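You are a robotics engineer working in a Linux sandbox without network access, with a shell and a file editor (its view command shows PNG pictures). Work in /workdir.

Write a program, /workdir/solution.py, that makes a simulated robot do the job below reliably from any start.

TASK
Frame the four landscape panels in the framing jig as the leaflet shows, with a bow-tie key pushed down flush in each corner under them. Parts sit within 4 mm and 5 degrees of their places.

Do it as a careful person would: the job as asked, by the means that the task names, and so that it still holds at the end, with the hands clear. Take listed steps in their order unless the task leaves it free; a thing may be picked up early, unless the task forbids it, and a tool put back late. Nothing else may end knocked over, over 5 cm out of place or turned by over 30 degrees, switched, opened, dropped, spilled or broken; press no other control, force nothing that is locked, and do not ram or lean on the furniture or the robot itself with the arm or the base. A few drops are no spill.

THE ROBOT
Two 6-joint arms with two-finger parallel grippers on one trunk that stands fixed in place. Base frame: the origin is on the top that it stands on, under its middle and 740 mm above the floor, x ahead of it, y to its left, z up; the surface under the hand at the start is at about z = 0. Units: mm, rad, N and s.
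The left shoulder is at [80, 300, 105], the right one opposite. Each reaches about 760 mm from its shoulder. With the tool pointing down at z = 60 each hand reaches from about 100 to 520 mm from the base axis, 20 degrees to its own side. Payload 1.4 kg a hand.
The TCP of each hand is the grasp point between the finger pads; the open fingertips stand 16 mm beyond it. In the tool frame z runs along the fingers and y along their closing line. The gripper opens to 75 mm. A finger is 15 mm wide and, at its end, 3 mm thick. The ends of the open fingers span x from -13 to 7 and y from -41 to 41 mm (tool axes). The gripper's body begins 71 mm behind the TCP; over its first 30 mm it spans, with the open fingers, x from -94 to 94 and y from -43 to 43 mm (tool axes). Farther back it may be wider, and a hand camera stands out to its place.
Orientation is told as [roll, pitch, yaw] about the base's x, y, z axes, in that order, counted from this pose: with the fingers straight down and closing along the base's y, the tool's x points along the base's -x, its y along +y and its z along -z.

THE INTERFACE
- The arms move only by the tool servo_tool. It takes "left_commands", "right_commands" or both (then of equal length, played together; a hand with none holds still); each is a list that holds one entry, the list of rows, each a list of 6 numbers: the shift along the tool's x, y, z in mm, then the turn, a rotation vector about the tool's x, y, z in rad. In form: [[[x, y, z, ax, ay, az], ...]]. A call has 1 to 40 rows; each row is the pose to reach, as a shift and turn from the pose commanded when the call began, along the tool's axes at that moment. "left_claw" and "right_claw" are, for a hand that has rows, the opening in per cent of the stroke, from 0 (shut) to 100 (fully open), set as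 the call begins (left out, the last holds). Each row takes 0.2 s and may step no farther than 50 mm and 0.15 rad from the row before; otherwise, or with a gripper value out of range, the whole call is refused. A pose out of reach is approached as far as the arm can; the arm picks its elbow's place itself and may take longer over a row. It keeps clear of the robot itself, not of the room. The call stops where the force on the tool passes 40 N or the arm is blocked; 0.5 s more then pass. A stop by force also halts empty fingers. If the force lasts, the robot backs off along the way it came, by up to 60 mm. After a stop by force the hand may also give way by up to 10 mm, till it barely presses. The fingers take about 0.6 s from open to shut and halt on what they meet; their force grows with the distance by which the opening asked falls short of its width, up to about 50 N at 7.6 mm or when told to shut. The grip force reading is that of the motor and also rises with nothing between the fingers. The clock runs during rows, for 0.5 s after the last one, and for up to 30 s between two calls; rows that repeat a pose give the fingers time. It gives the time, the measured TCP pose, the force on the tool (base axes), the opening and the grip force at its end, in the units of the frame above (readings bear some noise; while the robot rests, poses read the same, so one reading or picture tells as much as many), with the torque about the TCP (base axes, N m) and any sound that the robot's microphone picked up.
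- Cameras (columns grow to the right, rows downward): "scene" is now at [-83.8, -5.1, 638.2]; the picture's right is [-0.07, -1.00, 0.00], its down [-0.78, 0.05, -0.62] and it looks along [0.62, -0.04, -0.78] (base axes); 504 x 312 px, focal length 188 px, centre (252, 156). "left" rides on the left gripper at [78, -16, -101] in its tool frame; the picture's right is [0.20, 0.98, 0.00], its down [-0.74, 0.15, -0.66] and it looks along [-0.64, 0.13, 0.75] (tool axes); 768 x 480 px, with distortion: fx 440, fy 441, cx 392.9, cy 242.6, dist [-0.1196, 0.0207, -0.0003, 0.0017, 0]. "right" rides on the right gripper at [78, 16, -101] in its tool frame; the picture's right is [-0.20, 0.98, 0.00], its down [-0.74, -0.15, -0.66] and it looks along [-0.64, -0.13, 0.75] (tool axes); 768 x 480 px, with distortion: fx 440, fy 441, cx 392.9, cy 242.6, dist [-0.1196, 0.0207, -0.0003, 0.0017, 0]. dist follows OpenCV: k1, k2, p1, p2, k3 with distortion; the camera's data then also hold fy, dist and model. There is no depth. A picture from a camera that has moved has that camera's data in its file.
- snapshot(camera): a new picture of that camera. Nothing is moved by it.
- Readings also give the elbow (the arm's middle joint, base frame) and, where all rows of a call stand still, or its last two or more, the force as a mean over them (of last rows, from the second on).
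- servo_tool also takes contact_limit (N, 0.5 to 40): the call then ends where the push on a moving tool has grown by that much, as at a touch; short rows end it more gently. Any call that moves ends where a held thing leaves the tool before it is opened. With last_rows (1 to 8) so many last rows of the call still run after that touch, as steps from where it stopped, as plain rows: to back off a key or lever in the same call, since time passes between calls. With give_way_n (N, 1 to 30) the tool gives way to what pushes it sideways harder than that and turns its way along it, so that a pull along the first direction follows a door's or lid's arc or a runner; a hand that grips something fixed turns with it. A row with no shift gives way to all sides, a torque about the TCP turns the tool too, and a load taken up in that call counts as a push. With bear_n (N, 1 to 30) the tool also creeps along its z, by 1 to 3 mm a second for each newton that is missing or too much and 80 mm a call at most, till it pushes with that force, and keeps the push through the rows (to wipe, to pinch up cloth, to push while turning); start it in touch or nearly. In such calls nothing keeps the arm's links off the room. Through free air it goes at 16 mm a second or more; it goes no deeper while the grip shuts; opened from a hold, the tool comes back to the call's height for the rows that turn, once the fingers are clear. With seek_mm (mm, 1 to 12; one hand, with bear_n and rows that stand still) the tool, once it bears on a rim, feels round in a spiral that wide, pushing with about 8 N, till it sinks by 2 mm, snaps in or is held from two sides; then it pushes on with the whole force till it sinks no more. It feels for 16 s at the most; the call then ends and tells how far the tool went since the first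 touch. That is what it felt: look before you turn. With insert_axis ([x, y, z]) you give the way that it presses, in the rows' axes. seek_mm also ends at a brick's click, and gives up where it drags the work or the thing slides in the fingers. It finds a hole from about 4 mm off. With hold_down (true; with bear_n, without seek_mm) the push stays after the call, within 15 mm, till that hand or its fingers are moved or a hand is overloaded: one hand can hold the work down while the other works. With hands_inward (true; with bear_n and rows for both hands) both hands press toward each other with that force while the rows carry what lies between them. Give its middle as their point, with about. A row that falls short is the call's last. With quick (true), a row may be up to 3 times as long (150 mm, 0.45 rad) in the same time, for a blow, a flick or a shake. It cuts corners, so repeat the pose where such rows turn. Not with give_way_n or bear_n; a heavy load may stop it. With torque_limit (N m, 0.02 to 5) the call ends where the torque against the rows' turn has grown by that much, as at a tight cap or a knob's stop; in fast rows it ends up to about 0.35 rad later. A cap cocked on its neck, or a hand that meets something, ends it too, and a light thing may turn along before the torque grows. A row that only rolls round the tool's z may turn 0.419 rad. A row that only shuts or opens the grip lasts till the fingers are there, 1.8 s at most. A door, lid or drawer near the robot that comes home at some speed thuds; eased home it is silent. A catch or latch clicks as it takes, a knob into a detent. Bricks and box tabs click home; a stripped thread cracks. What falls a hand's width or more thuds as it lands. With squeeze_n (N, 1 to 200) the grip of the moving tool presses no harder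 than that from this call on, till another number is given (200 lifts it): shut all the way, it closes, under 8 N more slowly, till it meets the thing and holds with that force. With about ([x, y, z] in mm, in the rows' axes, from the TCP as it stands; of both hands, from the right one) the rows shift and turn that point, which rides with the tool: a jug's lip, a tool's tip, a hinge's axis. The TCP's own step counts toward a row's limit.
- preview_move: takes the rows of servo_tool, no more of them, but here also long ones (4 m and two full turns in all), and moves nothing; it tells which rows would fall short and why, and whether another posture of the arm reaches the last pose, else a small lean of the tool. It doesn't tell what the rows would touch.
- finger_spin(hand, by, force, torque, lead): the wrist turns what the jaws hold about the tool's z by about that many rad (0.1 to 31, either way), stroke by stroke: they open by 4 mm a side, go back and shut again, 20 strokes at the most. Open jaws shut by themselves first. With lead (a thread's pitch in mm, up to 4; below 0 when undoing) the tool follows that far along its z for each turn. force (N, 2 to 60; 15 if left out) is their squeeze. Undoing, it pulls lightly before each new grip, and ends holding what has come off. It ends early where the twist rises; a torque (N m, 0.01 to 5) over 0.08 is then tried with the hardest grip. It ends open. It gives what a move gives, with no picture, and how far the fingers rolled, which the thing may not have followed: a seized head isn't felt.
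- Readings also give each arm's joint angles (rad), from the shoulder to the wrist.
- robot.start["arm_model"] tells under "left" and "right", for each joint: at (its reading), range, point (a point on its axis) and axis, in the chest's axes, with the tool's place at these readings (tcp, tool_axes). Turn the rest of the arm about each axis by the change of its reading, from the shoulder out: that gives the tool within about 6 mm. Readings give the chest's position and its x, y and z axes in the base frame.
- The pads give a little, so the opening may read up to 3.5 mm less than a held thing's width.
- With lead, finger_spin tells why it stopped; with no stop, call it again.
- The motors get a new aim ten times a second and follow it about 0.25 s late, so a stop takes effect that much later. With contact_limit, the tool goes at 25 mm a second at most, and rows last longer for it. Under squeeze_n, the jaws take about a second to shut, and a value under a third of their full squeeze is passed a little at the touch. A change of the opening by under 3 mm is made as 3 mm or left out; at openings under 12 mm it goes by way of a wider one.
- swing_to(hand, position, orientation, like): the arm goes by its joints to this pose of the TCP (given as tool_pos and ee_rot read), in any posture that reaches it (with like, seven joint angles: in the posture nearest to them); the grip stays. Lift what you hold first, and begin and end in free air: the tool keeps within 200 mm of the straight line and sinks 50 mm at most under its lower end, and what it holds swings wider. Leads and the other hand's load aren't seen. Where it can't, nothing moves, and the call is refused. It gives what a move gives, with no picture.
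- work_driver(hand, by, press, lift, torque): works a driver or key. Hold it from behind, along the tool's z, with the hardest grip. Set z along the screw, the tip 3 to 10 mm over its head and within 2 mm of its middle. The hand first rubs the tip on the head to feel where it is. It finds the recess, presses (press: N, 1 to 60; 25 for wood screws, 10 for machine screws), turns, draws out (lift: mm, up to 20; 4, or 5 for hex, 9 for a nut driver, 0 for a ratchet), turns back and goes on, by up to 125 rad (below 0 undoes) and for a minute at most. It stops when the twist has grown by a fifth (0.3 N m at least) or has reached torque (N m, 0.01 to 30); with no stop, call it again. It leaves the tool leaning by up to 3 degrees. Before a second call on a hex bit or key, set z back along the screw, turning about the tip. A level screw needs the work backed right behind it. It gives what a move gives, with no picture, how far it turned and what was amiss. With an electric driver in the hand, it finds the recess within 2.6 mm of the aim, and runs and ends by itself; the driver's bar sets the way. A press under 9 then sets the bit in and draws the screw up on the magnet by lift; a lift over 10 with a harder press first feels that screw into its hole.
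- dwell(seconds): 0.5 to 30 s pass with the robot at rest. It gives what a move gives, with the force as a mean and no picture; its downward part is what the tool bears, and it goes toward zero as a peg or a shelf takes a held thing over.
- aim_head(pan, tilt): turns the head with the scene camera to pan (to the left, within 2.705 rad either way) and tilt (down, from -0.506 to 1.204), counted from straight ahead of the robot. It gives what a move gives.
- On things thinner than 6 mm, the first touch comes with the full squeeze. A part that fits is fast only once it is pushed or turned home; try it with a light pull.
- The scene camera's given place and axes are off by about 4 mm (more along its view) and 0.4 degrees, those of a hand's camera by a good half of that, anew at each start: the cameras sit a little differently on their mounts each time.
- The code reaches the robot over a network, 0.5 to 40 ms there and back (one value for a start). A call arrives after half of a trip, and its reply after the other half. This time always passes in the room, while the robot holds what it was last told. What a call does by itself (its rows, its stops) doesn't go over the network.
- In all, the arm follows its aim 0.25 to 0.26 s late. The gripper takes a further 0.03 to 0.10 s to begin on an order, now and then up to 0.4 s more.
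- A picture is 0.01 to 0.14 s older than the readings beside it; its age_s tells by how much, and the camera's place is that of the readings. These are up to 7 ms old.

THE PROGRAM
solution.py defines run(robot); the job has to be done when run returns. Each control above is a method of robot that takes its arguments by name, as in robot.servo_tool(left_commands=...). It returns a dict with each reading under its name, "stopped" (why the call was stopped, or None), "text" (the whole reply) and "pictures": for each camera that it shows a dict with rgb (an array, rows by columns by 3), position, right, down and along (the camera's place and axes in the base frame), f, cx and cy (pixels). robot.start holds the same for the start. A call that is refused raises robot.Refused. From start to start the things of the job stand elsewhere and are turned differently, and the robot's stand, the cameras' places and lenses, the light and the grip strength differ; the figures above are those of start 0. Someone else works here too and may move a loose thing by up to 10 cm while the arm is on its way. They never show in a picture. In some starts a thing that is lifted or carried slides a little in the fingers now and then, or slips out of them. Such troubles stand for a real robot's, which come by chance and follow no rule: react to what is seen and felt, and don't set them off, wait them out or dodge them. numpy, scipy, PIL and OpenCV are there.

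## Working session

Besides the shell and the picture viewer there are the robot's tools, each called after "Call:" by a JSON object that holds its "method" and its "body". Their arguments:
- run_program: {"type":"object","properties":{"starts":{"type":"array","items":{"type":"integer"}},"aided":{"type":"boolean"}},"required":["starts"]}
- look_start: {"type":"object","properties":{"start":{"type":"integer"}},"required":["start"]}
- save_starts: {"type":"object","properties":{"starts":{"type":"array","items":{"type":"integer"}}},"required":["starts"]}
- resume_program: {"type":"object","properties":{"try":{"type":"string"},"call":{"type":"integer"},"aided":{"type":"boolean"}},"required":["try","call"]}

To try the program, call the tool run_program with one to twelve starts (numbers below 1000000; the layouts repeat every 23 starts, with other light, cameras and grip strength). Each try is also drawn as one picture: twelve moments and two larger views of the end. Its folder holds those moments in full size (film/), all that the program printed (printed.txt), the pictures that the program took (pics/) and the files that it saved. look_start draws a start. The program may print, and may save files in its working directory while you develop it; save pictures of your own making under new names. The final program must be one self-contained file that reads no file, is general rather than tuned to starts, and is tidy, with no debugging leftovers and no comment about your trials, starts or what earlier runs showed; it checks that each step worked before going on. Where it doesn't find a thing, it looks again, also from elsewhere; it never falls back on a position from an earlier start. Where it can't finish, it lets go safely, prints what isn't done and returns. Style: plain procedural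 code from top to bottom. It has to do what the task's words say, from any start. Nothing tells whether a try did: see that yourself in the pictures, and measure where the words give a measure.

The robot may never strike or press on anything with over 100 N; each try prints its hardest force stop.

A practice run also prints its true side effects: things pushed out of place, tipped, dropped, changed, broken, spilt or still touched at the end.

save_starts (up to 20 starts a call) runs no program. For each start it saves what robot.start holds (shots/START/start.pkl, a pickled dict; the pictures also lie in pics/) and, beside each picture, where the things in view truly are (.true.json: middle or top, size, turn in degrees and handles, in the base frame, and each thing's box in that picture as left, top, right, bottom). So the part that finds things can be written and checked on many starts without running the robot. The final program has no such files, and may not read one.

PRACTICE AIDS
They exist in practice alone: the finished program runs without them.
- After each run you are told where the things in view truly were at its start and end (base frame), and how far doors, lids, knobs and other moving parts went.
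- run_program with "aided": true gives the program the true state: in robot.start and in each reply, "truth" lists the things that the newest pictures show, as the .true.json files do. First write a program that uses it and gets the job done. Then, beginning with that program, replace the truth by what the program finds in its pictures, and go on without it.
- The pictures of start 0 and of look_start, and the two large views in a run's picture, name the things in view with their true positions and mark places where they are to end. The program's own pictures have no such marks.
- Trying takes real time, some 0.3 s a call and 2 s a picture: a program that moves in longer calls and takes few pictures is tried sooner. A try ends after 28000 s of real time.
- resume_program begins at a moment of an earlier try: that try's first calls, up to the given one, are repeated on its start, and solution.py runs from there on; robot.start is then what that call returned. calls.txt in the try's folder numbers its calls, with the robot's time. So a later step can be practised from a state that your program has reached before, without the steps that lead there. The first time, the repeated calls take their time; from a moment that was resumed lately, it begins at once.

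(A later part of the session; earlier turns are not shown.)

```bash
cd /workdir; cat src/s4_move.py src/s5_plan.py
```

```text
# ---------------------------------------------------------------- motion

STICTION = np.radians([0.35, 0.7, 0.55, 0.45, 0.45, 0.4])
STIFFNESS = np.array([80e3, 80e3, 80e3, 10e3, 10e3, 10e3])
TREMBLE = np.radians([0.3, 0.8, -0.7, 0.4, 0.45, 0.4])
SHAKE = np.outer([1.8, -1.65, 1.5, -1.4, 1.3, -1.15, 1.0, -0.9, 0.8, 0], TREMBLE)
CLEAR_HEIGHT = 68.0
DETOURS = [(0, 999, 0), (0, 999, 20), (0, 330, 20), (0, 270, 25), (0, 220, 25), (260, 330, 20), (300, 300, 25), (0, 270, 60), (0, 200, 70)]
KEEP_OUT = planes_of([prism([(52 * np.cos(a), 52 * np.sin(a)) for a in np.arange(8) * np.pi / 4], 0, 700)]
                     + [box(42, 42, 0, 120) + arm_base(hand) for hand in SIDE]
                     + [box(40, 105, 0, 10) + arm_base(hand) for hand in SIDE])
LEAFLET_ZONE = planes_of([np.array([(x + z / 4, y, z) for x in (505, 700) for y in (-540, 0) for z in (0, 300)])])
HAND_BALLS = np.array([[1, 23, -8, 18], [-10, -13, -13, 31], [-9, 27, -65, 34], [-7, -23, -58, 35],
                       [-63, 16, -72, 42], [-72, -27, -66, 35], [83, -19, -119, 24.0]])
POST_RODS = np.array([[1, 0, -30, 1, 0, 30, 45], [18, 0, 60, -156, 0, 460, 15]])


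def parking_pose(hand):
    azimuth = 1.8 * SIDE[hand]
    return tool_pose(arm_base(hand) + [330 * np.cos(azimuth), 330 * np.sin(azimuth), 135], azimuth)


def rods_of(hand, points):
    """The foot and the upper arm as rods: two ends and a radius each."""
    foot = np.array([[8, -76, 44, 8, 76, 44, 27], [-19, 0, 0, 0, 0, 60, 39]]) + np.r_[arm_base(hand), arm_base(hand), 0]
    return np.vstack([foot, np.r_[points[1], points[2], 39]])


PARKED_RODS = {hand: rods_of(hand, chain(hand, joints_for(hand, parking_pose(hand)))[1]) for hand in SIDE}


def gap_between(balls, rods):
    start, span = rods[:, :3], rods[:, 3:6] - rods[:, :3]
    offsets = balls[:, None, :3] - start
    share = np.clip((offsets * span).sum(2) / (span * span).sum(1), 0, 1)
    return (np.linalg.norm(offsets - share[..., None] * span, axis=2) - balls[:, 3:] - rods[:, 6]).min()


def reserve(hand, tool, width=40):
    """How far a pose is from a joint limit, a stretched elbow or the robot's own body; negative when out of reach."""
    errors = ARMS[hand]['errors']
    joints = joints_for(hand, pose(tool[:3, 3] - errors[6:], tool[:3, :3]))
    if joints is None:
        return -1.0
    joints = joints - errors[:6]
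    margin = min((joints - JOINT_LOW).min(), (JOINT_HIGH - joints).min(), (joints[2] - 0.45) / 2)
    if margin < 0:
        return margin
    tool, points, _ = chain(hand, joints)
    balls = HAND_BALLS.copy()
    balls[:4, 1] += np.sign(balls[:4, 1]) * (width - 40) / 2
    balls[:, :3] = apply(tool, balls[:, :3] * [1, SIDE[hand], 1])
    forearm = np.c_[np.r_[np.linspace(points[2], points[3], 4)[1:], points[4:5]], [55, 55, 55, 45]]
    body = np.vstack([POST_RODS, rods_of(hand, points)] + [PARKED_RODS[other] for other in SIDE if other != hand])
    return min(margin, (min(gap_between(balls, body), gap_between(forearm, POST_RODS)) - 3) / 120)


def lose(hand):
    part, ARMS[hand]['held'] = ARMS[hand]['held'], None
    STATE['lost_at'] = tool_of(hand)[:3, 3]
    forget(part)
    raise Trouble('the %s part has slipped out of the hand' % part['kind'])


def play(robot, hand, rows, width=None, **options):
    """Sends rows of joint angles, split wherever a step would be too long."""
    arm, poses = ARMS[hand], []
    last = joints_for(hand, arm['command'])
    last = arm['joints'] if last is None else last
    for row in rows:
        for count in range(1, 40):
            steps = [forward(hand, last + (row - last) * (i + 1) / count) for i in range(count)]
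            sizes = abs(np.array([np.linalg.norm(change(a, b).reshape(2, 3), axis=1)
                                  for a, b in zip((poses[-1:] or [arm['command']]) + steps, steps)]))
            if (sizes < [46, 0.14]).all():
                break
        poses, last = poses + steps, row
    if width is not None:
        options[hand + '_claw'] = float(np.clip(width / 0.75, 0, 100))
    for first in range(0, len(poses), 40):
        steps = [inverse(arm['command']) @ step for step in poses[first:first + 40]]
        reply = robot.servo_tool(**{hand + '_commands': [[np.r_[step[:3, 3], turn_of(step)].tolist() for step in steps]]}, **options)
        note_reading(reply)
        arm['command'] = poses[first:first + 40][-1]
        if any('hand out of reach' in name for name in reply):
            arm['command'], arm['adrift'] = read_pose(reply, hand), True
            raise Trouble('the %s arm fell short of a pose' % hand)
        if reply['stopped']:
            arm['command'], arm['adrift'] = read_pose(reply, hand), False
            if 'left the tool' in reply['stopped'] and arm['held'] is not None:
                lose(hand)
            raise Trouble('the %s arm was stopped: %s' % (hand, reply['stopped']))
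    return reply


def glide(robot, hand, poses, width=None):
    """Follows the poses, leading each joint by its friction so that it arrives."""
    arm = ARMS[hand]
    joints = np.array([arm['joints']] + [motor_joints(hand, tool) for tool in poses])
    lead = STICTION * np.tanh(np.diff(joints, axis=0) / np.radians(0.08))
    return play(robot, hand, joints[1:] + lead + arm['lag'], width)


def straight(start, end, step=10.0):
    delta = change(start, end)
    count = int(max(np.linalg.norm(delta[:3]) / step, np.linalg.norm(delta[3:]) * 300 / step)) + 1
    return [moved(start, delta[:3] * i / count, delta[3:] * i / count) for i in range(1, count + 1)]


def slide(robot, hand, end, step=10.0, width=None):
    return glide(robot, hand, straight(tool_of(hand), end, step), width)


def tips_of(tool):
    return apply(tool, [0, 0, FINGER_TIP])


def settle(robot, hand, tool, within=1.0, tries=3):
    """Shakes the joints out of their friction at a pose in free air, and learns how far they sag there."""
    arm, target = ARMS[hand], motor_joints(hand, tool)
    approach = [motor_joints(hand, step) + arm['lag'] for step in straight(tool_of(hand), tool, 15)[:-1]]
    for gain in (0.7, 0.5, 0.4, 0.4, 0.4)[:tries]:
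        play(robot, hand, approach + list(target + arm['lag'] + SHAKE))
        approach = []
        arm['lag'] = np.clip(arm['lag'] + gain * (target - arm['joints']), -0.05, 0.05)
        if np.linalg.norm(tips_of(tool) - tips_of(tool_of(hand))) < within:
            break


def strain_for(hand, force):
    """How far the joints must be led for the fingertips to push with this force."""
    tool, points, axes = chain(hand, ARMS[hand]['joints'])
    return force @ np.cross(axes, tips_of(tool) - points).T / STIFFNESS


def ease(robot, hand, poses, force=(0, 0, 0)):
    """Follows poses in touch with something, trembling so that neither the joints nor the parts stick."""
    rows = np.array([motor_joints(hand, tool) for tool in poses])
    lead = np.clip(np.diff(rows, axis=0, prepend=rows[:1]), -STICTION, STICTION)
    rows += ARMS[hand]['lag'] + strain_for(hand, np.array(force, float))
    tremble = np.outer(1.35 * (-1.0) ** np.arange(len(rows), 0, -1), TREMBLE)
    play(robot, hand, np.r_[rows + lead + tremble, rows[-1] + SHAKE[4:]])


def set_fingers(robot, hand, width):
    """Opens or shuts the fingers without moving the arm."""
    for _ in range(2):
        reply = robot.servo_tool(**{hand + '_commands': [[[0.0] * 6] * 3], hand + '_claw': float(np.clip(width / 0.75, 0, 100))})
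        note_reading(reply)
        if abs(ARMS[hand]['width'] - width) < 2 or ARMS[hand]['squeeze'] > 20:
            break


def raised(tool, height):
    return moved(tool, UP * height)


def hand_points(width):
    """Points all over the fingers and the underside of the gripper and its camera, in the tool frame."""
    z = np.array([FINGER_TIP, 12, 9, 6, 2, -2, -7, -13, -20, -30, -42, -55])[:, None]
    back = np.interp(-z, [-14, 12.7, 55], [-5.8, -29.4, -65.5])
    thick = np.interp(-z, [-14, 12.7, 55], [2.9, 7.6, 25])
    share = np.linspace(0, 1, 5)
    x = 6.3 + (back - 6.3) * share
    finger = [np.stack(np.broadcast_arrays(x, side * (width / 2 + y), z), -1).reshape(-1, 3)
              for side in (1, -1) for y in (0, thick + (3 - thick) * share)]
    body = [(x, y, -71 if x < 40 else -84) for x in np.linspace(-94, 94, 11) for y in np.linspace(-43, 43, 5)]
    return np.vstack(finger + [body])


def load_points(kind, grip):
    edges = SHAPES[kind]['edges']
    return apply(grip, np.vstack([np.linspace(a, b, int(np.linalg.norm(b - a) / 20) + 2) for a, b in edges]))


def obstacles(*ignored):
    """What the hand must keep clear of. It may come nearer to the table and the boards than to anything else."""
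    groups = [placed_planes(thing['shape'], thing['pose']) + [0, 0, 0, 2 * (thing['kind'] == 'board')]
              for thing in resting() if all(thing is not other for other in ignored)]
    return stack_planes(groups + [KEEP_OUT, np.array([[[0, 0, 1, 2.0]]])])


def clearance(planes, points):
    middle = points.mean(0)
    near = (planes[..., :3] @ middle + planes[..., 3]).max(1) < np.linalg.norm(points - middle, axis=1).max() + 30
    return gap_to(planes[near], points).min() if near.any() else 30.0


def hover_over(hand, tool, load=None):
    """The pose above this one at which the hand and its load clear everything.

    Where the reach is short the hand leans out; near its own foot it is moved outward."""
    points = hand_points(40) if load is None else np.r_[hand_points(40), load]
    outward = unit((tool[:3, 3] - arm_base(hand)) * [1, 1, 0])
    height = max([CLEAR_HEIGHT] + [top_of(thing) + 10 for thing in resting() if distance(thing['pose'], tool) < 180])
    for lean, shift in ((0, 0), (0.1, 0), (0.2, 0), (0.3, 0), (0, 20), (0, 40)):
        leaning = moved(tool, shift * outward, lean * np.cross(outward, UP), tips_of(tool))
        hover = raised(leaning, max(height - apply(leaning, points)[:, 2].min(), 0))
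        if reserve(hand, hover) > (0.12 if shift == 20 else 0.05):
            return hover
    return None


def sweep(hand, start, end, nearest, farthest, rise):
    """Poses around the arm's base from one pose to another, the wrist lifted and kept between two radii on the way."""
    ends = []
    for tool in (start, end):
        wrist = wrist_of(tool) - arm_base(hand)
        azimuth = np.arctan2(wrist[1], wrist[0])
        yaw = azimuth + wrap(yaw_of(tool[:3, :3] @ DOWNWARD) - azimuth)
        ends.append(np.r_[np.hypot(*wrist[:2]), azimuth, yaw, tool[2, 3], turn_of(turn(-UP * yaw) @ tool[:3, :3] @ DOWNWARD)])
    first, last = ends
    stops = [first, last]
    if rise:
        stops[1:1] = [np.r_[np.clip(stop[0], nearest, farthest), stop[1:3], stop[3] + rise, stop[4:]] for stop in ends]
    poses = []
    for a, b in zip(stops, stops[1:]):
        count = int(max(abs(b - a) / [40, 40 / (max(a[0], b[0]) + 70), 0.14, 40, 0.12, 0.12, 0.12])) + 1
        for radius, azimuth, yaw, z, *lean in np.linspace(a, b, count + 1)[1:] if abs(b - a).max() > 1e-6 else []:
            tool = pose(rotation=turn(UP * yaw) @ turn(lean) @ DOWNWARD)
            wrist = arm_base(hand) + [radius * np.cos(azimuth), radius * np.sin(azimuth), 0]
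            poses.append(pose(np.r_[(wrist - wrist_of(tool))[:2], z], tool[:3, :3]))
    return poses or [end]


def load_of(hand):
    held = ARMS[hand]['held']
    return None if held is None else load_points(held['kind'], held['grip'])


def rise(robot, hand):
    """Lifts the hand straight up until it and its load clear everything."""
    tool, load = tool_of(hand), load_of(hand)
    hover = hover_over(hand, tool, load)
    if hover is None:
        hover = next((step for step in (raised(tool, z) for z in (50, 35, 20, 10)) if reserve(hand, step) > 0), tool)
    start = raised(tool, 14) if np.linalg.norm((tips_of(hover) - tips_of(tool))[:2]) > 10 else tool
    if distance(tool, hover) > 8:
        glide(robot, hand, straight(tool, start, 14)[start is tool:] + straight(start, hover, 14))


def back_out(robot, hand):
    """Takes a short step in the direction that best frees the arm from its own body and its limits."""
    tool, width, planes = tool_of(hand), ARMS[hand]['width'], obstacles()
    steps = [moved(tool, 25 * unit(way)) for way in itertools.product((0, 1, -1), (0, 1, -1), (1, 0)) if any(way)]
    slide(robot, hand, max(steps, key=lambda step: reserve(hand, step, width) + min(clearance(planes, apply(step, hand_points(width))), 2) / 30))


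def free_way(hand, goal, width):
    """The most direct way to a pose that leaves room all along, or else the roomiest."""
    load, planes, best = load_of(hand), stack_planes([obstacles(), LEAFLET_ZONE]), (-np.inf, None)
    points = hand_points(75)[::3] if load is None else np.r_[hand_points(40)[::3], load]
    for detour in DETOURS:
        poses = sweep(hand, tool_of(hand), goal, *detour)
        margins = [reserve(hand, tool, width) for tool in poses]
        if min(margins) > min(0.015, margins[0]) - 1e-6:
            room = min([clearance(planes, apply(tool, points)) for tool in poses[1:-2]] + [18, 120 * min(margins[2:-2], default=1)])
            if room > best[0] + 2:
                best = room, poses
            if room >= 18:
                break
    return best[1]


def travel(robot, hand, goal, width=None):
    """Takes the hand to a pose above everything."""
    arm = ARMS[hand]
    for other in SIDE:
        if other != hand and not ARMS[other]['parked'] and distance(goal, parking_pose(hand)) > 1:
            park(robot, other)
    rise(robot, hand)
    arm['local'], arm['parked'] = np.eye(4), False
    for _ in range(3):
        poses = free_way(hand, goal, max(arm['width'], width or 0))
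        if poses or reserve(hand, tool_of(hand), 75) > 0.2:
            break
        back_out(robot, hand)
    if not poses:
        raise Trouble('there is no way for the %s arm' % hand)
    glide(robot, hand, poses, width)
    if arm['adrift']:
        regain_command(robot, hand)


def regain_command(robot, hand):
    """After a move that fell short the commanded pose is not known, so it is set anew where the hand is."""
    arm = ARMS[hand]
    tool = forward(hand, arm['joints'])
    angles = Rotation.from_matrix(tool[:3, :3] @ DOWNWARD).as_euler('xyz')
    note_reading(robot.swing_to(hand=hand, position=tool[:3, 3].tolist(), orientation=angles.tolist(),
                                like=np.insert(arm['joints'], 2, 0).tolist()))
    arm.update(command=tool, adrift=False, lag=np.zeros(6))


def park(robot, hand):
    """Swings the arm out to its side, clear of the work and of the head camera's view."""
    travel(robot, hand, parking_pose(hand), None if ARMS[hand]['held'] else 75)
    ARMS[hand]['parked'] = True


def vantage(hand, point, farthest=340, aside=0.0):
    """A tool pose from which the hand's camera looks down on a point, as steeply as the reach allows."""
    point, points = np.r_[point[:2], 10], hand_points(75)
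    offset = point - arm_base(hand)
    turns = (aside, aside + 0.5, aside - 0.5, aside + 1, aside - 1)
    for yaw, far, pitch in itertools.product(turns, range(farthest, 150, -30), np.arange(0.7, -0.45, -0.1)):
        tool = tool_pose([0, 0, 0], np.arctan2(offset[1], offset[0]) + yaw, pitch)
        camera = tool @ camera_mount(hand)
        tool = moved(tool, point - apply(camera, [0, -0.1 * far, far]))
        if (reserve(hand, tool, 75) > 0.12 and apply(tool, points)[:, 2].min() > CLEAR_HEIGHT - 8
                and (wrist_of(tool) - arm_base(hand))[:2] @ offset[:2] > 120 * np.hypot(*offset[:2])
                and clearance(np.r_[KEEP_OUT], apply(tool, points)) > 15):
            return tool
    return None

# ---------------------------------------------------------------- choosing grips

KEY_HOLD, KEY_RELEASE, KEY_LEAN = 6.5, 8.0, np.array([0.2, 0.11, 0])
KEY_ALIASES = [moved(np.eye(4), twist=np.pi * axis, about=KEY_TOP / 2 * UP) for axis in np.r_[np.zeros((1, 3)), np.eye(3)]]


def grip_at(point, yaw, pitch):
    """The part's pose in the tool frame when the fingertips are at this point of it."""
    return inverse(tool_pose(point, yaw, pitch) @ pose([0, 0, -FINGER_TIP]))


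def grips_for(kind):
    """The ways to hold a part squarely, each with its span between the pads and a cost."""
    options = []
    for flip, pitch in itertools.product((0, np.pi), (0.45, 0.3) * (kind == 'key') + (0.15, 0.0, -0.15, -0.3, -0.45, -0.6)):
        cost = abs(pitch + 0.18) * 2
        if kind in RAIL_HALF:
            options += [dict(grip=grip_at([along, WALL / 2 - 24, RAIL_TOP - 12], flip, pitch), span=WALL, cost=cost + abs(along) / 25)
                        for along in (0, 18, -18, 36, -36)]
        elif kind == 'key':
            height = KEY_TOP - KEY_HOLD + 6 * abs(np.sin(pitch))
            options += [dict(grip=grip_at([0, aside, height], flip + np.pi / 2, pitch), span=24, cost=cost / 2 + abs(aside) / 5)
                        for aside in (0, 2.5, -2.5)]
        else:
            options += [dict(grip=grip_at([0, along, PANEL_TOP - 11], flip + np.pi / 2, pitch), span=50, cost=cost + abs(along) / 25)
                        for along in (0, 18, -18, 36, -36)]
    return options


def grips_across(key):
    """Grips at any angle on a key that is only to be moved aside. It is let go as level as can be and rights itself."""
    options, corners = [], key['shape']['corners']
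    for yaw, pitch in itertools.product(np.arange(32) * np.pi / 16, (-0.7, -0.6, -0.45, -0.2, 0, 0.2, 0.4, 0.55)):
        tool = tool_pose(middle_of(key) - 3 * UP, yaw, pitch) @ pose([6 * np.sin(pitch), 0, -FINGER_TIP])
        span = np.ptp(apply(inverse(tool) @ key['pose'], corners)[:, 1])
        fingers = apply(tool, hand_points(span + 12))
        tool = raised(tool, max((floor_at(fingers) - fingers[:, 2]).max() + 1.6 - min(STATE['daring'], 3), 0))
        depth = top_of(key) - apply(tool, hand_points(span))[:, 2].min()
        if depth < 4.5 or max(reserve(hand, tool) for hand in SIDE) < 0:
            continue
        grip = inverse(tool) @ key['pose']
        flip = KEY_ALIASES[int(grip[2, 2] > 0)]
        along = (grip @ flip)[2, :3]
        lean = max(np.arccos(-along[2]) - 0.45, 0)
        askew = moved(flip, twist=unit(np.cross(along, -UP)) * lean, about=KEY_TOP / 2 * UP)
        lowest = apply(askew, np.r_[corners, apply(inverse(grip), hand_points(span + 9))])[:, 2].min()
        skew = np.arccos(min(abs(grip[1, :3]).max(), 1))
        cost = 1 + abs(pitch) + 4 * skew + max(9 - depth, 0) + 12 * lean ** 2
        options.append(dict(grip=grip, span=span, cost=cost, askew=raised(askew, -lowest)))
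    return options


def grips_on_edge():
    """Grips on the ledge of a rail that lies on its side. It is let go tipped so far that it falls upright."""
    on_side, askew = pose(rotation=turn([np.pi / 2, 0, 0])), moved(np.eye(4), twist=[0.72, 0, 0], about=np.array([0, -24, 0]))
    return [dict(grip=grip_at([along, -LEDGE_TOP / 2, 10], flip, pitch) @ on_side, span=LEDGE_TOP, cost=abs(pitch) + abs(along) / 25, askew=askew)
            for along, flip, pitch in itertools.product((0, 10, -10), (0, np.pi), (0.15, 0, -0.2, -0.4))]


def access(hand, kind, frame, option, planes, picking):
    """The cost of having the hand on a part at this pose and the opening that fits there, or None."""
    tool, daring = frame @ inverse(option['grip']), min(STATE['daring'], 3)
    margin = reserve(hand, tool, option['span'] + 15) if tool[2, 2] < (-0.6 if 'askew' in option and kind != 'key' else -0.75) else -1
    if margin < 0.1 - 0.03 * daring:
        return None
    hover = hover_over(hand, tool, option.setdefault('load', load_points(kind, option['grip'])))
    if hover is None:
        return None
    lean = np.linalg.norm(change(tool, hover)[3:])
    cost = (15 if kind in RAIL_HALF else 3) * lean + 8 * max(0.25 - min(margin, reserve(hand, hover)), 0)
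    cost += sum(4 * np.exp(-((change(tool, other) / [25, 25, 25, 0.3, 0.3, 0.3]) ** 2).sum()) for own, other in STATE['failed'] if own == hand)
    for spare in (18, 12, 7) if picking else (7,):
        points = apply(tool, hand_points(option['span'] + spare))
        room = min(clearance(planes, points), clearance(planes, points + 15 * UP))
        if room > (1.5 if picking else -0.5) - daring:
            return cost + picking * (18 - spare) / 8 + 2 * (clearance(LEAFLET_ZONE, points) < 5), option['span'] + spare
    return None


def aliases_for(kind, frame, grip):
    """Poses in its own frame that a part may be taken as having, each with a cost.

    A key is alike when turned over. The closing fingers can tip a light part: one that leans is partly righted,
    and a rail that is hard to reach can be taken with the hand leaning."""
    for alias in KEY_ALIASES if kind == 'key' else [np.eye(4)]:
        tool = frame @ alias @ inverse(grip)
        roll = np.arctan2(tool[2, 1], -tool[2, 2])
        twists = [np.clip(roll, -0.35, 0.35)] * int(0.08 < abs(roll) < 0.9 and kind not in PANEL_ORDER)
        twists += [0.2, -0.2, 0.4, -0.4] * int(kind in RAIL_HALF and STATE['daring'] > 0 and abs(roll) < 0.9)
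        for twist in [0] + twists:
            yield alias @ inverse(grip) @ moved(np.eye(4), twist=[twist, 0, 0], about=(FINGER_TIP - 5) * UP) @ grip, abs(roll) + 2 * abs(twist)


def ways_at(part, frame, picking, among):
    """Those of these hands and grips that can take the part from this pose, or leave it there."""
    planes, kind, ways = obstacles(part), part['kind'], []
    for hand, option in among:
        square = picking and ('askew' not in option or kind != 'key')
        for alias, cost in aliases_for(kind, frame, option['grip']) if square else [(np.eye(4) if picking else option.get('askew', np.eye(4)), 0)]:
            result = access(hand, kind, frame @ alias, option, planes, picking)
            if result is not None and kind == 'key' and not picking and frame[2, 3] > PLATE_TOP + 5:
                entry = frame @ pose([0, 0, -KEY_RELEASE]) @ key_entry(side_of(inverse(jig()['pose']) @ frame), 0, KEY_TOP - 1, 1)
                result = access(hand, kind, entry, option, planes, False) and result
            if result is not None:
                ways.append(dict(hand=hand, option=option, alias=alias, cost=result[0] + cost + option['cost'] / 2, opening=result[1]))
    return sorted(ways, key=lambda way: way['cost'])


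def all_ways(part, frame, picking, relay=False):
    options = grips_for(part['kind'])
    if relay:
        options += grips_across(part) if part['kind'] == 'key' else grips_on_edge() if part['kind'] in RAIL_HALF else []
    return ways_at(part, frame, picking, list(itertools.product(SIDE, options)))


def carry_between(part, ways, frame, picking):
    """The cheapest of these ways that also works at another pose."""
    best = None
    for way in ways:
        if best is None or way['cost'] < best['cost']:
            for other in ways_at(part, frame, picking, [(way['hand'], way['option'])]):
                if best is None or way['cost'] + other['cost'] < best['cost']:
                    best = dict(way, cost=way['cost'] + other['cost'])
    return best


def free_places(part):
    """Poses on the table or a board at which the part would lie flat and apart, those between the arms first."""
    planes = stack_planes([placed_planes(thing['shape'], thing['pose']) for thing in resting()
                           if thing is not part and thing['kind'] != 'board'] + [KEEP_OUT, LEAFLET_ZONE])
    outline = load_points(part['kind'], np.eye(4))
    outline = outline[outline[:, 2] < 1]
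    wider = np.vstack([outline + shift for shift in ((7, 7, 0), (7, -7, 0), (-7, 7, 0), (-7, -7, 0))])
    spots = [(x, y) for x in range(110, 420, 25) for y in range(-550, 400, 25)]
    for x, y in sorted(spots, key=lambda spot: max(np.hypot(*(spot - arm_base(hand)[:2])) for hand in SIDE)):
        for yaw in np.arange(0, 2 * np.pi, np.pi / 8):
            floor = floor_at(apply(level(x, y, 0, yaw), wider))
            frame = level(x, y, floor[0], yaw)
            if np.ptp(floor) < 1 and clearance(planes, apply(frame, outline) + 3 * UP) > 14:
                yield frame


def plan_direct(part, takes, goal):
    way = carry_between(part, takes, goal, False)
    return way and dict(way, part=part, goal=goal, final=True)


def plan_relay(part, goals, takes=None):
    """A move to a free place from which a new grip, or the other hand, can take the part to a goal."""
    takes = takes or all_ways(part, part['pose'], True, True)
    leaves = sorted([way for goal in goals for way in all_ways(part, goal, False)], key=lambda way: way['cost'])
    plans = []
    for frame in free_places(part) if takes and leaves else []:
        second = carry_between(part, leaves, frame, True)
        first = second and carry_between(part, takes, frame, False)
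        if first:
            plans.append(dict(first, part=part, goal=frame, final=False, cost=first['cost'] + second['cost'] + 3))
        if len(plans) >= 25:
            break
    return min(plans, key=lambda plan: plan['cost'], default=None)


def plan_move(parts, goals):
    """The next move of the cheapest way to share these parts out among these goals."""
    table = [[plan_direct(part, takes, goal) for goal in goals] for part in parts for takes in [all_ways(part, part['pose'], True)]]
    shares = [[row[i] for row, i in zip(table, order)] for order in itertools.permutations(range(len(goals)), len(parts))]
    best = min(shares, key=lambda share: sum(min(plan['cost'], 8) if plan else 8 for plan in share))
    plans = [plan for plan in best if plan]
    if not plans or min(plan['cost'] for plan in plans) > 6:
        plans += [plan for plan in (plan_relay(part, goals) for part in parts) if plan]
    return min(plans, key=lambda plan: plan['cost'], default=None)


def plan_clearing(parts, goals):
    """A move that takes away a loose neighbour without which one of these parts could be reached."""
    for part, other in itertools.product(parts, resting(*ORDER)):
        if other is not part and not other['placed'] and distance(part['pose'], other['pose']) < 200:
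            forget(other)
            helps = plan_move([part], goals) is not None
            THINGS.append(other)
            plan = plan_relay(other, goals_for(other['kind'])) if helps else None
            if plan:
                return plan
    return None


# ---------------------------------------------------------------- where the parts belong

def jig():
    return resting('jig')[0]


def places_for(kind):
    """Poses in the jig's frame. Rails lie out against their stops; a key has its corner toward its -y."""
    if kind in RAIL_HALF:
        out = (98 if kind == 'long' else 143) - 23
        yaws = (0, np.pi) if kind == 'long' else (np.pi / 2, -np.pi / 2)
        return [level(0, 0, PLATE_TOP, yaw) @ pose([0, -out, 0]) for yaw in yaws]
    if kind == 'key':
        inset = NOTCH_AT / 2 ** 0.5 - 0.5
        return [level(sx * (143 - inset), sy * (98 - inset), PLATE_TOP + LEDGE_TOP - KEY_TOP, np.arctan2(sx, -sy))
                for sx, sy in itertools.product((1, -1), repeat=2)]
    far = 0 if np.cos(yaw_of(jig()['pose']) + np.pi / 2 - 0.5) > 0 else np.pi
    return [level(0, 0, 0, far) @ level((PANEL_ORDER.index(kind) - 1.5) * PANEL_PITCH, 0, PLATE_TOP + LEDGE_TOP)]


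def goals_for(kind):
    """Where the parts of this kind that are not in place yet are to be let go."""
    taken = [part['place'] for part in resting(kind) if part['placed']]
    return [raised(jig()['pose'] @ place, KEY_RELEASE * (kind == 'key')) for place in places_for(kind)
            if all(distance(place, other) > 20 for other in taken)]


def on_jig(part):
    return (abs(apply(inverse(jig()['pose']) @ part['pose'], part['shape']['inside'])[:, :2]) < DECKS['jig'][:2]).all(1).any()


def side_of(place):
    """Which end of a key, along its x, lies in the long rail."""
    return np.sign(place[0, 3] * place[1, 3])


def key_entry(side, outward, height, lean):
    """A key's pose over its seat, leaning by this share on the lower outer corner of one end, moved toward that corner."""
    corner = np.array([12 * side, -7, 0])
    return pose(corner + [side * outward, -outward, height], turn(lean * KEY_LEAN * [1, side, 0])) @ pose(-corner)


def offset_of(frame, place):
    """The shift and twist of a pose from a place in the jig, in the axes of that place."""
    return change(np.eye(4), inverse(jig()['pose'] @ place) @ frame)
```

```bash
cd /workdir; cat src/s6_find.py src/s7_hands.py
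```

```text
# ---------------------------------------------------------------- finding the parts

COUNTS = dict(jig=1, yellow=1, blue=1, green=1, orange=1, long=2, short=2, board=2, key=4)
LEAST_MERIT = dict(jig=0.15, board=0.12, key=0.3)
LOOKOUTS = [('left', (310, -150)), ('left', (330, 60)), ('left', (330, 260)), ('left', (200, 270)), ('left', (180, 60)),
            ('right', (310, -150)), ('right', (170, 290)), ('right', (130, -90)), ('right', (200, -290)), ('right', (330, -420)),
            ('right', (330, -570)), ('right', (120, -540))]


def missing(kind):
    return COUNTS[kind] - sum(thing['kind'] == kind for thing in THINGS)


def search(view, kind, farthest):
    """Level poses anywhere in the work area at which the picture has the colours of this kind of part."""
    shape = SHAPES[kind]
    size = np.ptp(shape['corners'], axis=0).max()
    step = np.clip(size / 22, 4, 12)
    nodes = np.array([(x, y, 0.0) for x in np.arange(*WORK_AREA[:2], step) for y in np.arange(*WORK_AREA[2:], step)])
    nodes = nodes[np.linalg.norm(nodes - view['pose'][:3, 3], axis=1) < farthest]
    if kind not in SUPPORTS:
        nodes[:, 2] = floor_at(nodes) if resting('board') else BOARD_TOP
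    tiles = (nodes[:, 0] // 200 * 50 + nodes[:, 1] // 200).astype(int)
    period = np.pi if kind in SUPPORTS + ('key',) else 2 * np.pi
    spacing = period / np.ceil(period / min(0.8, 3 * step / size))
    probes, found = np.linspace(0, len(shape['inside']) - 1, 16).astype(int), []
    for yaw in np.arange(0, period - 1e-6, spacing):
        cells = cell_of(view, project(view, (apply(level(0, 0, 0, yaw), shape['inside'][probes]) + nodes[:, None]).astype(np.float32))[0])
        alike = np.stack([likeness(view, shape['colours'][tint])[cells[:, i]] for i, tint in enumerate(shape['inside_tint'][probes])], 1)
        seen = view['open'].ravel()[cells]
        likely = (alike * seen).sum(1) / (seen.sum(1) + 3) > 0.27
        for tile in np.unique(tiles[likely]):
            shifts = nodes[likely & (tiles == tile)]
            middle = shifts.mean(0)
            match, share = colour_match(view, shape, level(*middle, yaw), shifts - middle)
            merit = match * np.sqrt(np.minimum(share + 0.3, 1))
            found += [(merit[i], level(*shifts[i], yaw)) for i in np.argsort(-merit)[:40 if kind == 'key' else 2]]
    tried = []
    for merit, frame in sorted(found, key=lambda entry: -entry[0]):
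        if len(tried) < (14 if kind == 'key' else 9) and merit > 0.1 and not any(
                distance(frame, other) < max(size / 5, 20) and (kind == 'key' or abs(wrap(yaw_of(frame) - yaw_of(other))) < 0.6) for other in tried):
            tried.append(frame)
    return [scan(view, shape, frame, 1.5 * step, spacing) for frame in tried]


def key_poses(view, frame):
    """How a key that shows at this spot can lie: flat on any face, or leaning over the edge of a board."""
    eye, middle, corners = view['pose'][:3, 3], apply(frame, KEY_TOP / 2 * UP), SHAPES['key']['corners'] - KEY_TOP / 2 * UP

    def along_ray(height):
        return eye + (middle - eye) * (height - eye[2]) / (middle[2] - eye[2])
    leans, trials = [np.zeros(3)], []
    for board in resting('board'):
        local = apply(inverse(board['pose']), along_ray(12.5))[:2]
        beyond = abs(local) - board['shape']['corners'].max(0)[:2]
        if -5 < beyond.max() < 15:
            outward = board['pose'][:3, beyond.argmax()] * np.sign(local[beyond.argmax()])
            leans += [np.cross(UP, outward) * angle for angle in (0.45, 0.72)]
    floors = np.unique(floor_at(np.array([along_ray(height) for height in range(4, 70, 4)])))
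    for lean, face, yaw in itertools.product(leans, np.pi / 2 * np.eye(3)[[2, 0, 1]], np.arange(12) * np.pi / 12):
        rotation = turn(lean) @ turn(UP * yaw) @ turn(face)
        for floor in [0] if lean.any() else floors:
            centre = along_ray(floor - (corners @ rotation.T)[:, 2].min())
            under, near = floor_at(centre + np.r_[0.7 * corners, 0.4 * corners] @ rotation.T).reshape(2, -1).max(1)
            if (not face[1] if lean.any() else under < floor + 1 and near > floor - 1):
                trials.append((int(lean.any()), pose(centre, rotation) @ pose(-KEY_TOP / 2 * UP)))
    return trials or [(0, frame)]


def examine(view, kind, frame, lean, reaches=(6, 4, 3, 3, 2, 2)):
    """The part as it best fits the picture about this pose, level or free to lean, with the merit of that fit."""
    size, thing = np.ptp(SHAPES[kind]['corners'], axis=0), dict(kind=kind, shape=SHAPES[kind], pose=frame)
    give = np.r_[4, 4, 0.5 + lean * min(size.max() / 12, 5), [(0.003, 3 / size.min())[lean]] * 2, max(4 / size.max(), 0.04)]
    fit_alone(view, thing, give, resting() * (kind not in SUPPORTS), reaches)
    match, share = match_of(view, thing) if kind not in SUPPORTS else np.ravel(colour_match(view, thing['shape'], thing['pose'], np.zeros((1, 3))))
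    fit = 1.7 * thing['agreement'] ** 1.5 if kind == 'key' else 0.4 + (thing['agreement'] + thing['weakest']) / 2
    return dict(thing, share=share, merit=match * np.sqrt(min(share + 0.3, 1)) * fit * (1 - 0.1 * lean))


def best_of(fits):
    return max(fits, key=lambda fit: fit['merit'])


def convincing(fit):
    return fit['agreement'] > 0.8 and fit['weakest'] > 0.7


def examine_key(view, frame):
    """The top of a key can be as light as what it lies on, so its poses are ranked by their edges too."""
    shape, shifts, ranked = SHAPES['key'], grid(6, 1.5), []
    for lean, trial in key_poses(view, frame):
        points, directions = edge_points(view, apply(trial, shape['edges']), placed_planes(shape, trial))
        _, along, across, _ = edge_frames(view, points, directions)
        merit = clarity(view, project(view, points + shifts[:, None])[0], 1.7 * along, 1.7 * across).sum(1) / (len(points) + 5)
        best = merit.argmax()
        merit = merit[best] + colour_match(view, shape, trial, shifts[best:best + 1])[0][0] / 2
        ranked.append((merit - 0.03 * lean, lean, moved(trial, shifts[best])))
    return best_of(examine(view, 'key', trial, lean) for _, lean, trial in sorted(ranked, key=lambda entry: -entry[0])[:6])


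def examine_fallen(view, kind, frame):
    """A rail or a panel that has fallen may lean or lie on other things, and a rail may lie on its side."""
    shape, rail = SHAPES[kind], kind in RAIL_HALF
    axis, middle = np.eye(3)[int(not rail)], shape['corners'].max(0) * UP / 2

    def varied(frame, roll=0.0, slope=0.0, lift=0.0, along=0.0):
        ray = apply(frame, middle) - view['pose'][:3, 3]
        frame = frame @ moved(np.eye(4), along * axis, roll * axis, middle)
        return moved(frame, ray * lift / ray[2], slope * np.cross(UP, frame[:3, :3] @ axis), apply(frame, middle))

    def fitted(frame, span):
        frame = scan(view, shape, frame, span, span / 150)[0]
        corners = apply(frame, shape['corners'])
        return examine(view, kind, varied(frame, lift=max((floor_at(corners) - corners[:, 2]).max(), 0)), 1, (10, 8, 6, 4, 3, 3, 2, 2, 2))
    turns = itertools.product((0, np.pi), (0, 0.3, -0.3, 1.2, 1.57)) if rail else [(0, 0), (0, 0.35), (0, -0.35)]
    fits = [fitted(varied(frame @ level(0, 0, 0, flip), roll, lift=lift), 36) for flip, roll in turns for lift in (6, 26, 46)]
    steps, followed = np.diag([0.2, 0.12, 14, 25]), []
    while len(followed) < 7 and not convincing(best_of(fits)):
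        start = best_of(fit for fit in fits if all(abs(change(fit['pose'], other) / [5, 5, 5, 0.08, 0.08, 0.08]).max() > 1 for other in followed))
        followed.append(start['pose'])
        fits += [fitted(varied(start['pose'], *step), 12) for step in np.r_[steps, -steps]]
    return best_of(fits)


def upright(kind, frame):
    """A key is alike either way up; this is the pose with its top upward."""
    if kind == 'key' and frame[2, 2] < 0:
        return frame @ pose([0, 0, KEY_TOP], turn([np.pi, 0, 0]))
    return frame


def candidates(view, kinds, closely):
    """Kinds and poses worth examining. What looks like one kind of rail may be the other, or lie the other way round."""
    found = sorted(((kind,) + entry for kind in kinds for entry in search(view, kind, 480 if closely else 2000)), key=lambda entry: -entry[2])
    if kinds[0] not in RAIL_HALF:
        return found[:12 if kinds[0] == 'key' else 4 if closely else 7]
    seeds, chosen = [], []
    for kind, frame, match in found:
        if match > 0.35 and len(seeds) < 5 and all(distance(frame, seed) > 65 for seed in seeds):
            seeds.append(frame)
            variants = [(other,) + scan(view, SHAPES[other], frame @ level(along, 0, 0, flip), 24, 0.08)
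                        for other, flip in itertools.product(kinds, (0, np.pi))
                        for along in {end * (RAIL_HALF[kind] - RAIL_HALF[other]) for end in (1, -1)}]
            chosen += sorted(variants, key=lambda entry: -entry[2])[:3]
    return chosen


def adopt(view, kinds, closely):
    """Adds the parts of these kinds that the picture shows and that are not known yet."""
    rest, found, spots = dict(view), [], []
    for thing in resting('key') if kinds[0] == 'key' else resting():
        if thing['kind'] != 'board':
            cover(rest, solids_of(thing)[thing['kind'] == 'jig' and not missing('board'):], 1)
    for kind, frame, _ in candidates(rest, kinds, closely):
        found.append(examine_key(rest, frame) if kind == 'key' else examine(rest, kind, frame, 0, (6, 4, 3, 3, 2, 2) if closely else (3, 2, 2, 1.5)))
    for fit in sorted(found, key=lambda fit: -fit['merit']) if closely and kinds[0] != 'key' else []:
        if missing(fit['kind']) and fit['merit'] > 0.15 and len(spots) < 3 and all(distance(fit['pose'], spot) > 90 for spot in spots):
            spots.append(fit['pose'])
            found += [examine_fallen(view, fit['kind'], fit['pose'])] if not convincing(fit) else []
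    for fit in sorted(found, key=lambda fit: -fit['merit']):
        kind, frame = fit['kind'], fit['pose']
        body = apply(frame, SHAPES[kind]['inside'])
        overlap = max([(gap_to(placed_planes(other['shape'], other['pose']), body) < 2).mean() for other in resting()
                       if (other['kind'] == 'board') == (kind == 'board')] + [0])
        share = match_of(rest, fit)[1] if kind == 'key' else fit['share']
        if fit['merit'] < LEAST_MERIT.get(kind, 0.5) or overlap > 0.25 or share < (0.6 if closely else 0.2):
            continue
        if not missing(kind):
            weakest = min(resting(kind), key=lambda other: other['merit'] + other['placed'])
            if kind != 'key' or weakest['placed'] or weakest['merit'] > fit['merit'] - 0.05:
                continue
            forget(weakest)
        tilt = 0.0005 if kind in SUPPORTS else 0.15 if kind == 'key' and abs(frame[2, :3]).max() < 0.99 else 0.04
        spread, height = 7 if closely else 15, 0.05 if kind in SUPPORTS else 1.0 if kind == 'key' else 2.5
        thing = add_thing(kind, upright(kind, frame), [spread, spread, height, tilt, tilt, 0.1 if kind == 'key' else 0.04])
        thing.update(merit=fit['merit'], seen=closely)
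        cover(rest, solids_of(thing), 1)


def take_stock(view, closely):
    """Adds whatever the picture shows of the parts that are not known."""
    for kinds in [('jig',)] + [(kind,) for kind in PANEL_ORDER] + [tuple(RAIL_HALF), ('board',), ('key',)]:
        doubtful = kinds[0] == 'key' and any(key['merit'] < 0.45 for key in resting('key'))
        if (doubtful or any(map(missing, kinds))) and (kinds[0] not in SUPPORTS if closely else kinds[0] != 'key'):
            adopt(view, kinds, closely)


def survey(robot, pan=-0.17, tilt=1.02):
    """Finds the larger parts with the head camera."""
    for hand in SIDE:
        if not ARMS[hand]['parked']:
            park(robot, hand)
    note_reading(robot.aim_head(pan=pan, tilt=tilt))
    take_stock(scene_view(robot.snapshot(camera='scene')['pictures']['scene']), False)


def refit(view, board):
    """Looks farther off, and at right angles too, for a board that is not where it was believed to be."""
    rest = dict(view)
    cover(rest, solids_of(jig()), 3)
    frames = [scan(rest, board['shape'], board['pose'] @ level(0, 0, 0, yaw), 60, 0.2)[0] for yaw in (0, np.pi / 2)]
    fit = best_of(examine(rest, 'board', frame, 0) for frame in frames)
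    if fit['merit'] > 0.2 and min(fit['agreement'], fit['weakest']) > 0.6:
        put(board, level(*fit['pose'][:2, 3], 0, yaw_of(fit['pose'])), [10, 10, 0.05, 0.0005, 0.0005, 0.04])


def review(view):
    """Forgets the parts that should show in this picture and do not, and finds those that are not known."""
    for thing in resting():
        near = np.linalg.norm(middle_of(thing) - view['pose'][:3, 3]) < 400
        if thing['kind'] not in SUPPORTS and not thing['seen'] and not thing['placed'] and near and match_of(view, thing)[1] > 0.7:
            forget(thing)
    for board in resting('board'):
        if not board['seen'] and match_of(view, board)[1] > 0.15:
            refit(view, board)
    take_stock(view, True)


def inspect(robot, hand, point, farthest=340, aside=0.0):
    tool = vantage(hand, point, farthest, aside)
    if tool is not None:
        travel(robot, hand, tool, 75)
        review(look(robot, hand))


# ---------------------------------------------------------------- picking up and putting down

def held_pose(hand):
    return tool_of(hand) @ ARMS[hand]['held']['grip']


def tool_for(hand, frame):
    return frame @ inverse(ARMS[hand]['held']['grip'])


def hover_for(hand, tool):
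    hover = hover_over(hand, tool, load_of(hand))
    if hover is None:
        raise Trouble('the %s hand cannot get over its aim' % hand)
    return hover


def lay_flat(view, key):
    """Sets a key that lies on one of its faces exactly on the floor that its size in the picture speaks for."""
    frame = gauge(view, key)
    face = abs(frame[2, :3]).argmax()
    normal = frame[:3, face] * np.sign(frame[2, face])
    frame = moved(frame, twist=np.cross(normal, UP), about=apply(frame, KEY_TOP / 2 * UP))
    corners, ray = apply(frame, key['shape']['corners']), frame[:3, 3] - view['pose'][:3, 3]
    drop = min(np.r_[0, BOARD_TOP, floor_at(corners)] + 0.3 - corners[:, 2].min(), key=abs)
    if normal[2] > 0.989 and abs(drop) < 4.6:
        put(key, moved(frame, ray * drop / ray[2]), [2, 2, 0.1] + [0.002 if face == 2 else 0.03] * 2 + [0.04])


def approach(robot, plan):
    """Brings the open hand over the part and looks at it. Tells whether it lies as the plan supposed."""
    hand, part, grip = plan['hand'], plan['part'], plan['option']['grip']
    before = part['pose']
    tool, opening = before @ plan['alias'] @ inverse(grip), max(plan['opening'], 50)
    hover = hover_for(hand, tool)
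    behind = moved(hover, tool[:3, 2] * [0.8, 0.8, 0] * (tool[2, 3] - hover[2, 3]))
    travel(robot, hand, behind if reserve(hand, behind, opening) > min(reserve(hand, hover, opening), 0.15) else hover, opening)
    view = look(robot, hand, part)
    if not part['seen']:
        forget(part)
        review(view)
        STATE['lost_at'] = before[:3, 3]
        return False
    if part['kind'] == 'key':
        lay_flat(view, part)
    shift = change(before, part['pose'])
    return np.linalg.norm(shift[:3]) < 15 and np.linalg.norm(shift[3:]) < 0.2


def close_on(robot, hand, part, option, alias=np.eye(4)):
    """Shuts the fingers on a part that has just been seen between them."""
    arm, tips = ARMS[hand], np.array([0, 0, FINGER_TIP])
    opening, error = arm['width'], inverse(tool_of(hand)) @ part['pose'] @ alias @ inverse(option['grip'])
    set_fingers(robot, hand, 0)
    if not (5 if 'askew' in option else option['span'] - 5) < arm['width'] < option['span'] + 2:
        set_fingers(robot, hand, opening)
        loosen(part, [4, 4, 1, 0.03, 0.03, 0.1])
        raise Trouble('the grip on the %s part missed' % part['kind'])
    part['grip'] = moved(option['grip'], (apply(error, tips) - tips) * [1, 0, 1], turn_of(error) * [0, 1, 0], tips)
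    arm['held'], part['option'], part['placed'] = part, option, False


def pick(robot, plan):
    hand, part, option = plan['hand'], plan['part'], plan['option']
    undo = plan['alias'] @ inverse(option['grip'])
    rise_by = top_of(part) - tips_of(part['pose'] @ undo)[2] + 11
    slide(robot, hand, raised(part['pose'] @ undo, rise_by + 3), 15, plan['opening'])
    for _ in range(3):
        settle(robot, hand, raised(part['pose'] @ undo, rise_by), 1.2, 2)
        look(robot, hand, part)
        if not part['seen']:
            raise Trouble('the %s part cannot be seen from close by' % part['kind'])
        if distance(tool_of(hand), raised(part['pose'] @ undo, rise_by)) < 2.2:
            break
    slide(robot, hand, part['pose'] @ undo, 7)
    if part['kind'] == 'key':
        settle(robot, hand, part['pose'] @ undo, 0.7, 2)
    view = look(robot, hand, part)
    if part['kind'] == 'key':
        frame = gauge(view, part)
        part['pose'] = frame if distance(frame, part['pose']) < 5.5 else part['pose']
    close_on(robot, hand, part, option, plan['alias'])
    rise(robot, hand)
    check_hold(robot, hand)


def check_hold(robot, hand):
    if ARMS[hand]['width'] < 3:
        lose(hand)
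    return look(robot, hand)


def release(robot, hand, spare=7):
    arm = ARMS[hand]
    part = arm['held']
    put(part, held_pose(hand), [1.5, 1.5, 1, 0.02, 0.02, 0.02])
    set_fingers(robot, hand, part['option']['span'] + spare)
    arm['held'] = None
    return part


def set_down(robot, hand, goal, askew=np.eye(4)):
    """Leaves the held part on the table or a board."""
    travel(robot, hand, hover_for(hand, tool_for(hand, goal @ askew)))
    check_hold(robot, hand)
    settle(robot, hand, tool_for(hand, raised(goal @ askew, 10)), 2, 2)
    slide(robot, hand, tool_for(hand, raised(goal @ askew, -1.0)), 5)
    part = release(robot, hand, 9)
    put(part, goal, [4, 4, 1, 0.03, 0.03, 0.08])
    if part['kind'] in RAIL_HALF and tilt_of(askew) > 0.1:
        slide(robot, hand, tool_of(hand) @ pose([0, 0, -28]), 3)
    rise(robot, hand)
    review(look(robot, hand, part))


def line_up_over(robot, hand, aim, within):
    """Brings the held part to the pose that aim() gives, to within these distances along its x and y."""
    for _ in range(3):
        settle(robot, hand, tool_for(hand, aim()), min(within))
        check_hold(robot, hand)
        miss = abs(change(np.eye(4), inverse(aim()) @ held_pose(hand)))
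        if (miss[:2] < within).all() and miss[2] < 2.5 and miss[5] < 0.015:
            break


def put_aside(robot, hand):
    """Leaves the held part where it can be taken well again, or at any free place, or else where it came from."""
    part = ARMS[hand]['held']
    option = dict(part['option'], grip=part['grip'])
    plan = plan_relay(part, goals_for(part['kind']), [dict(hand=hand, option=option, cost=0)])
    places = [plan['goal']] if plan else (frame for frame in free_places(part) if ways_at(part, frame, False, [(hand, option)]))
    set_down(robot, hand, next(iter(places), part['pose']), option.get('askew', np.eye(4)))


def recover(robot):
    """After a mishap: both hands up and empty, with nothing dropped from a height."""
    for hand, arm in ARMS.items():
        for attempt in range(3):
            try:
                if attempt and arm['adrift']:
                    back_out(robot, hand)
                if arm['held'] is not None and attempt == 2:
                    slide(robot, hand, raised(tool_of(hand), PLATE_TOP - held_pose(hand)[2, 3]), 5)
                    release(robot, hand)
                rise(robot, hand)
                if arm['held'] is not None:
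                    check_hold(robot, hand)
                    put_aside(robot, hand)
                break
            except (Trouble, robot.Refused) as trouble:
                print(trouble)
```

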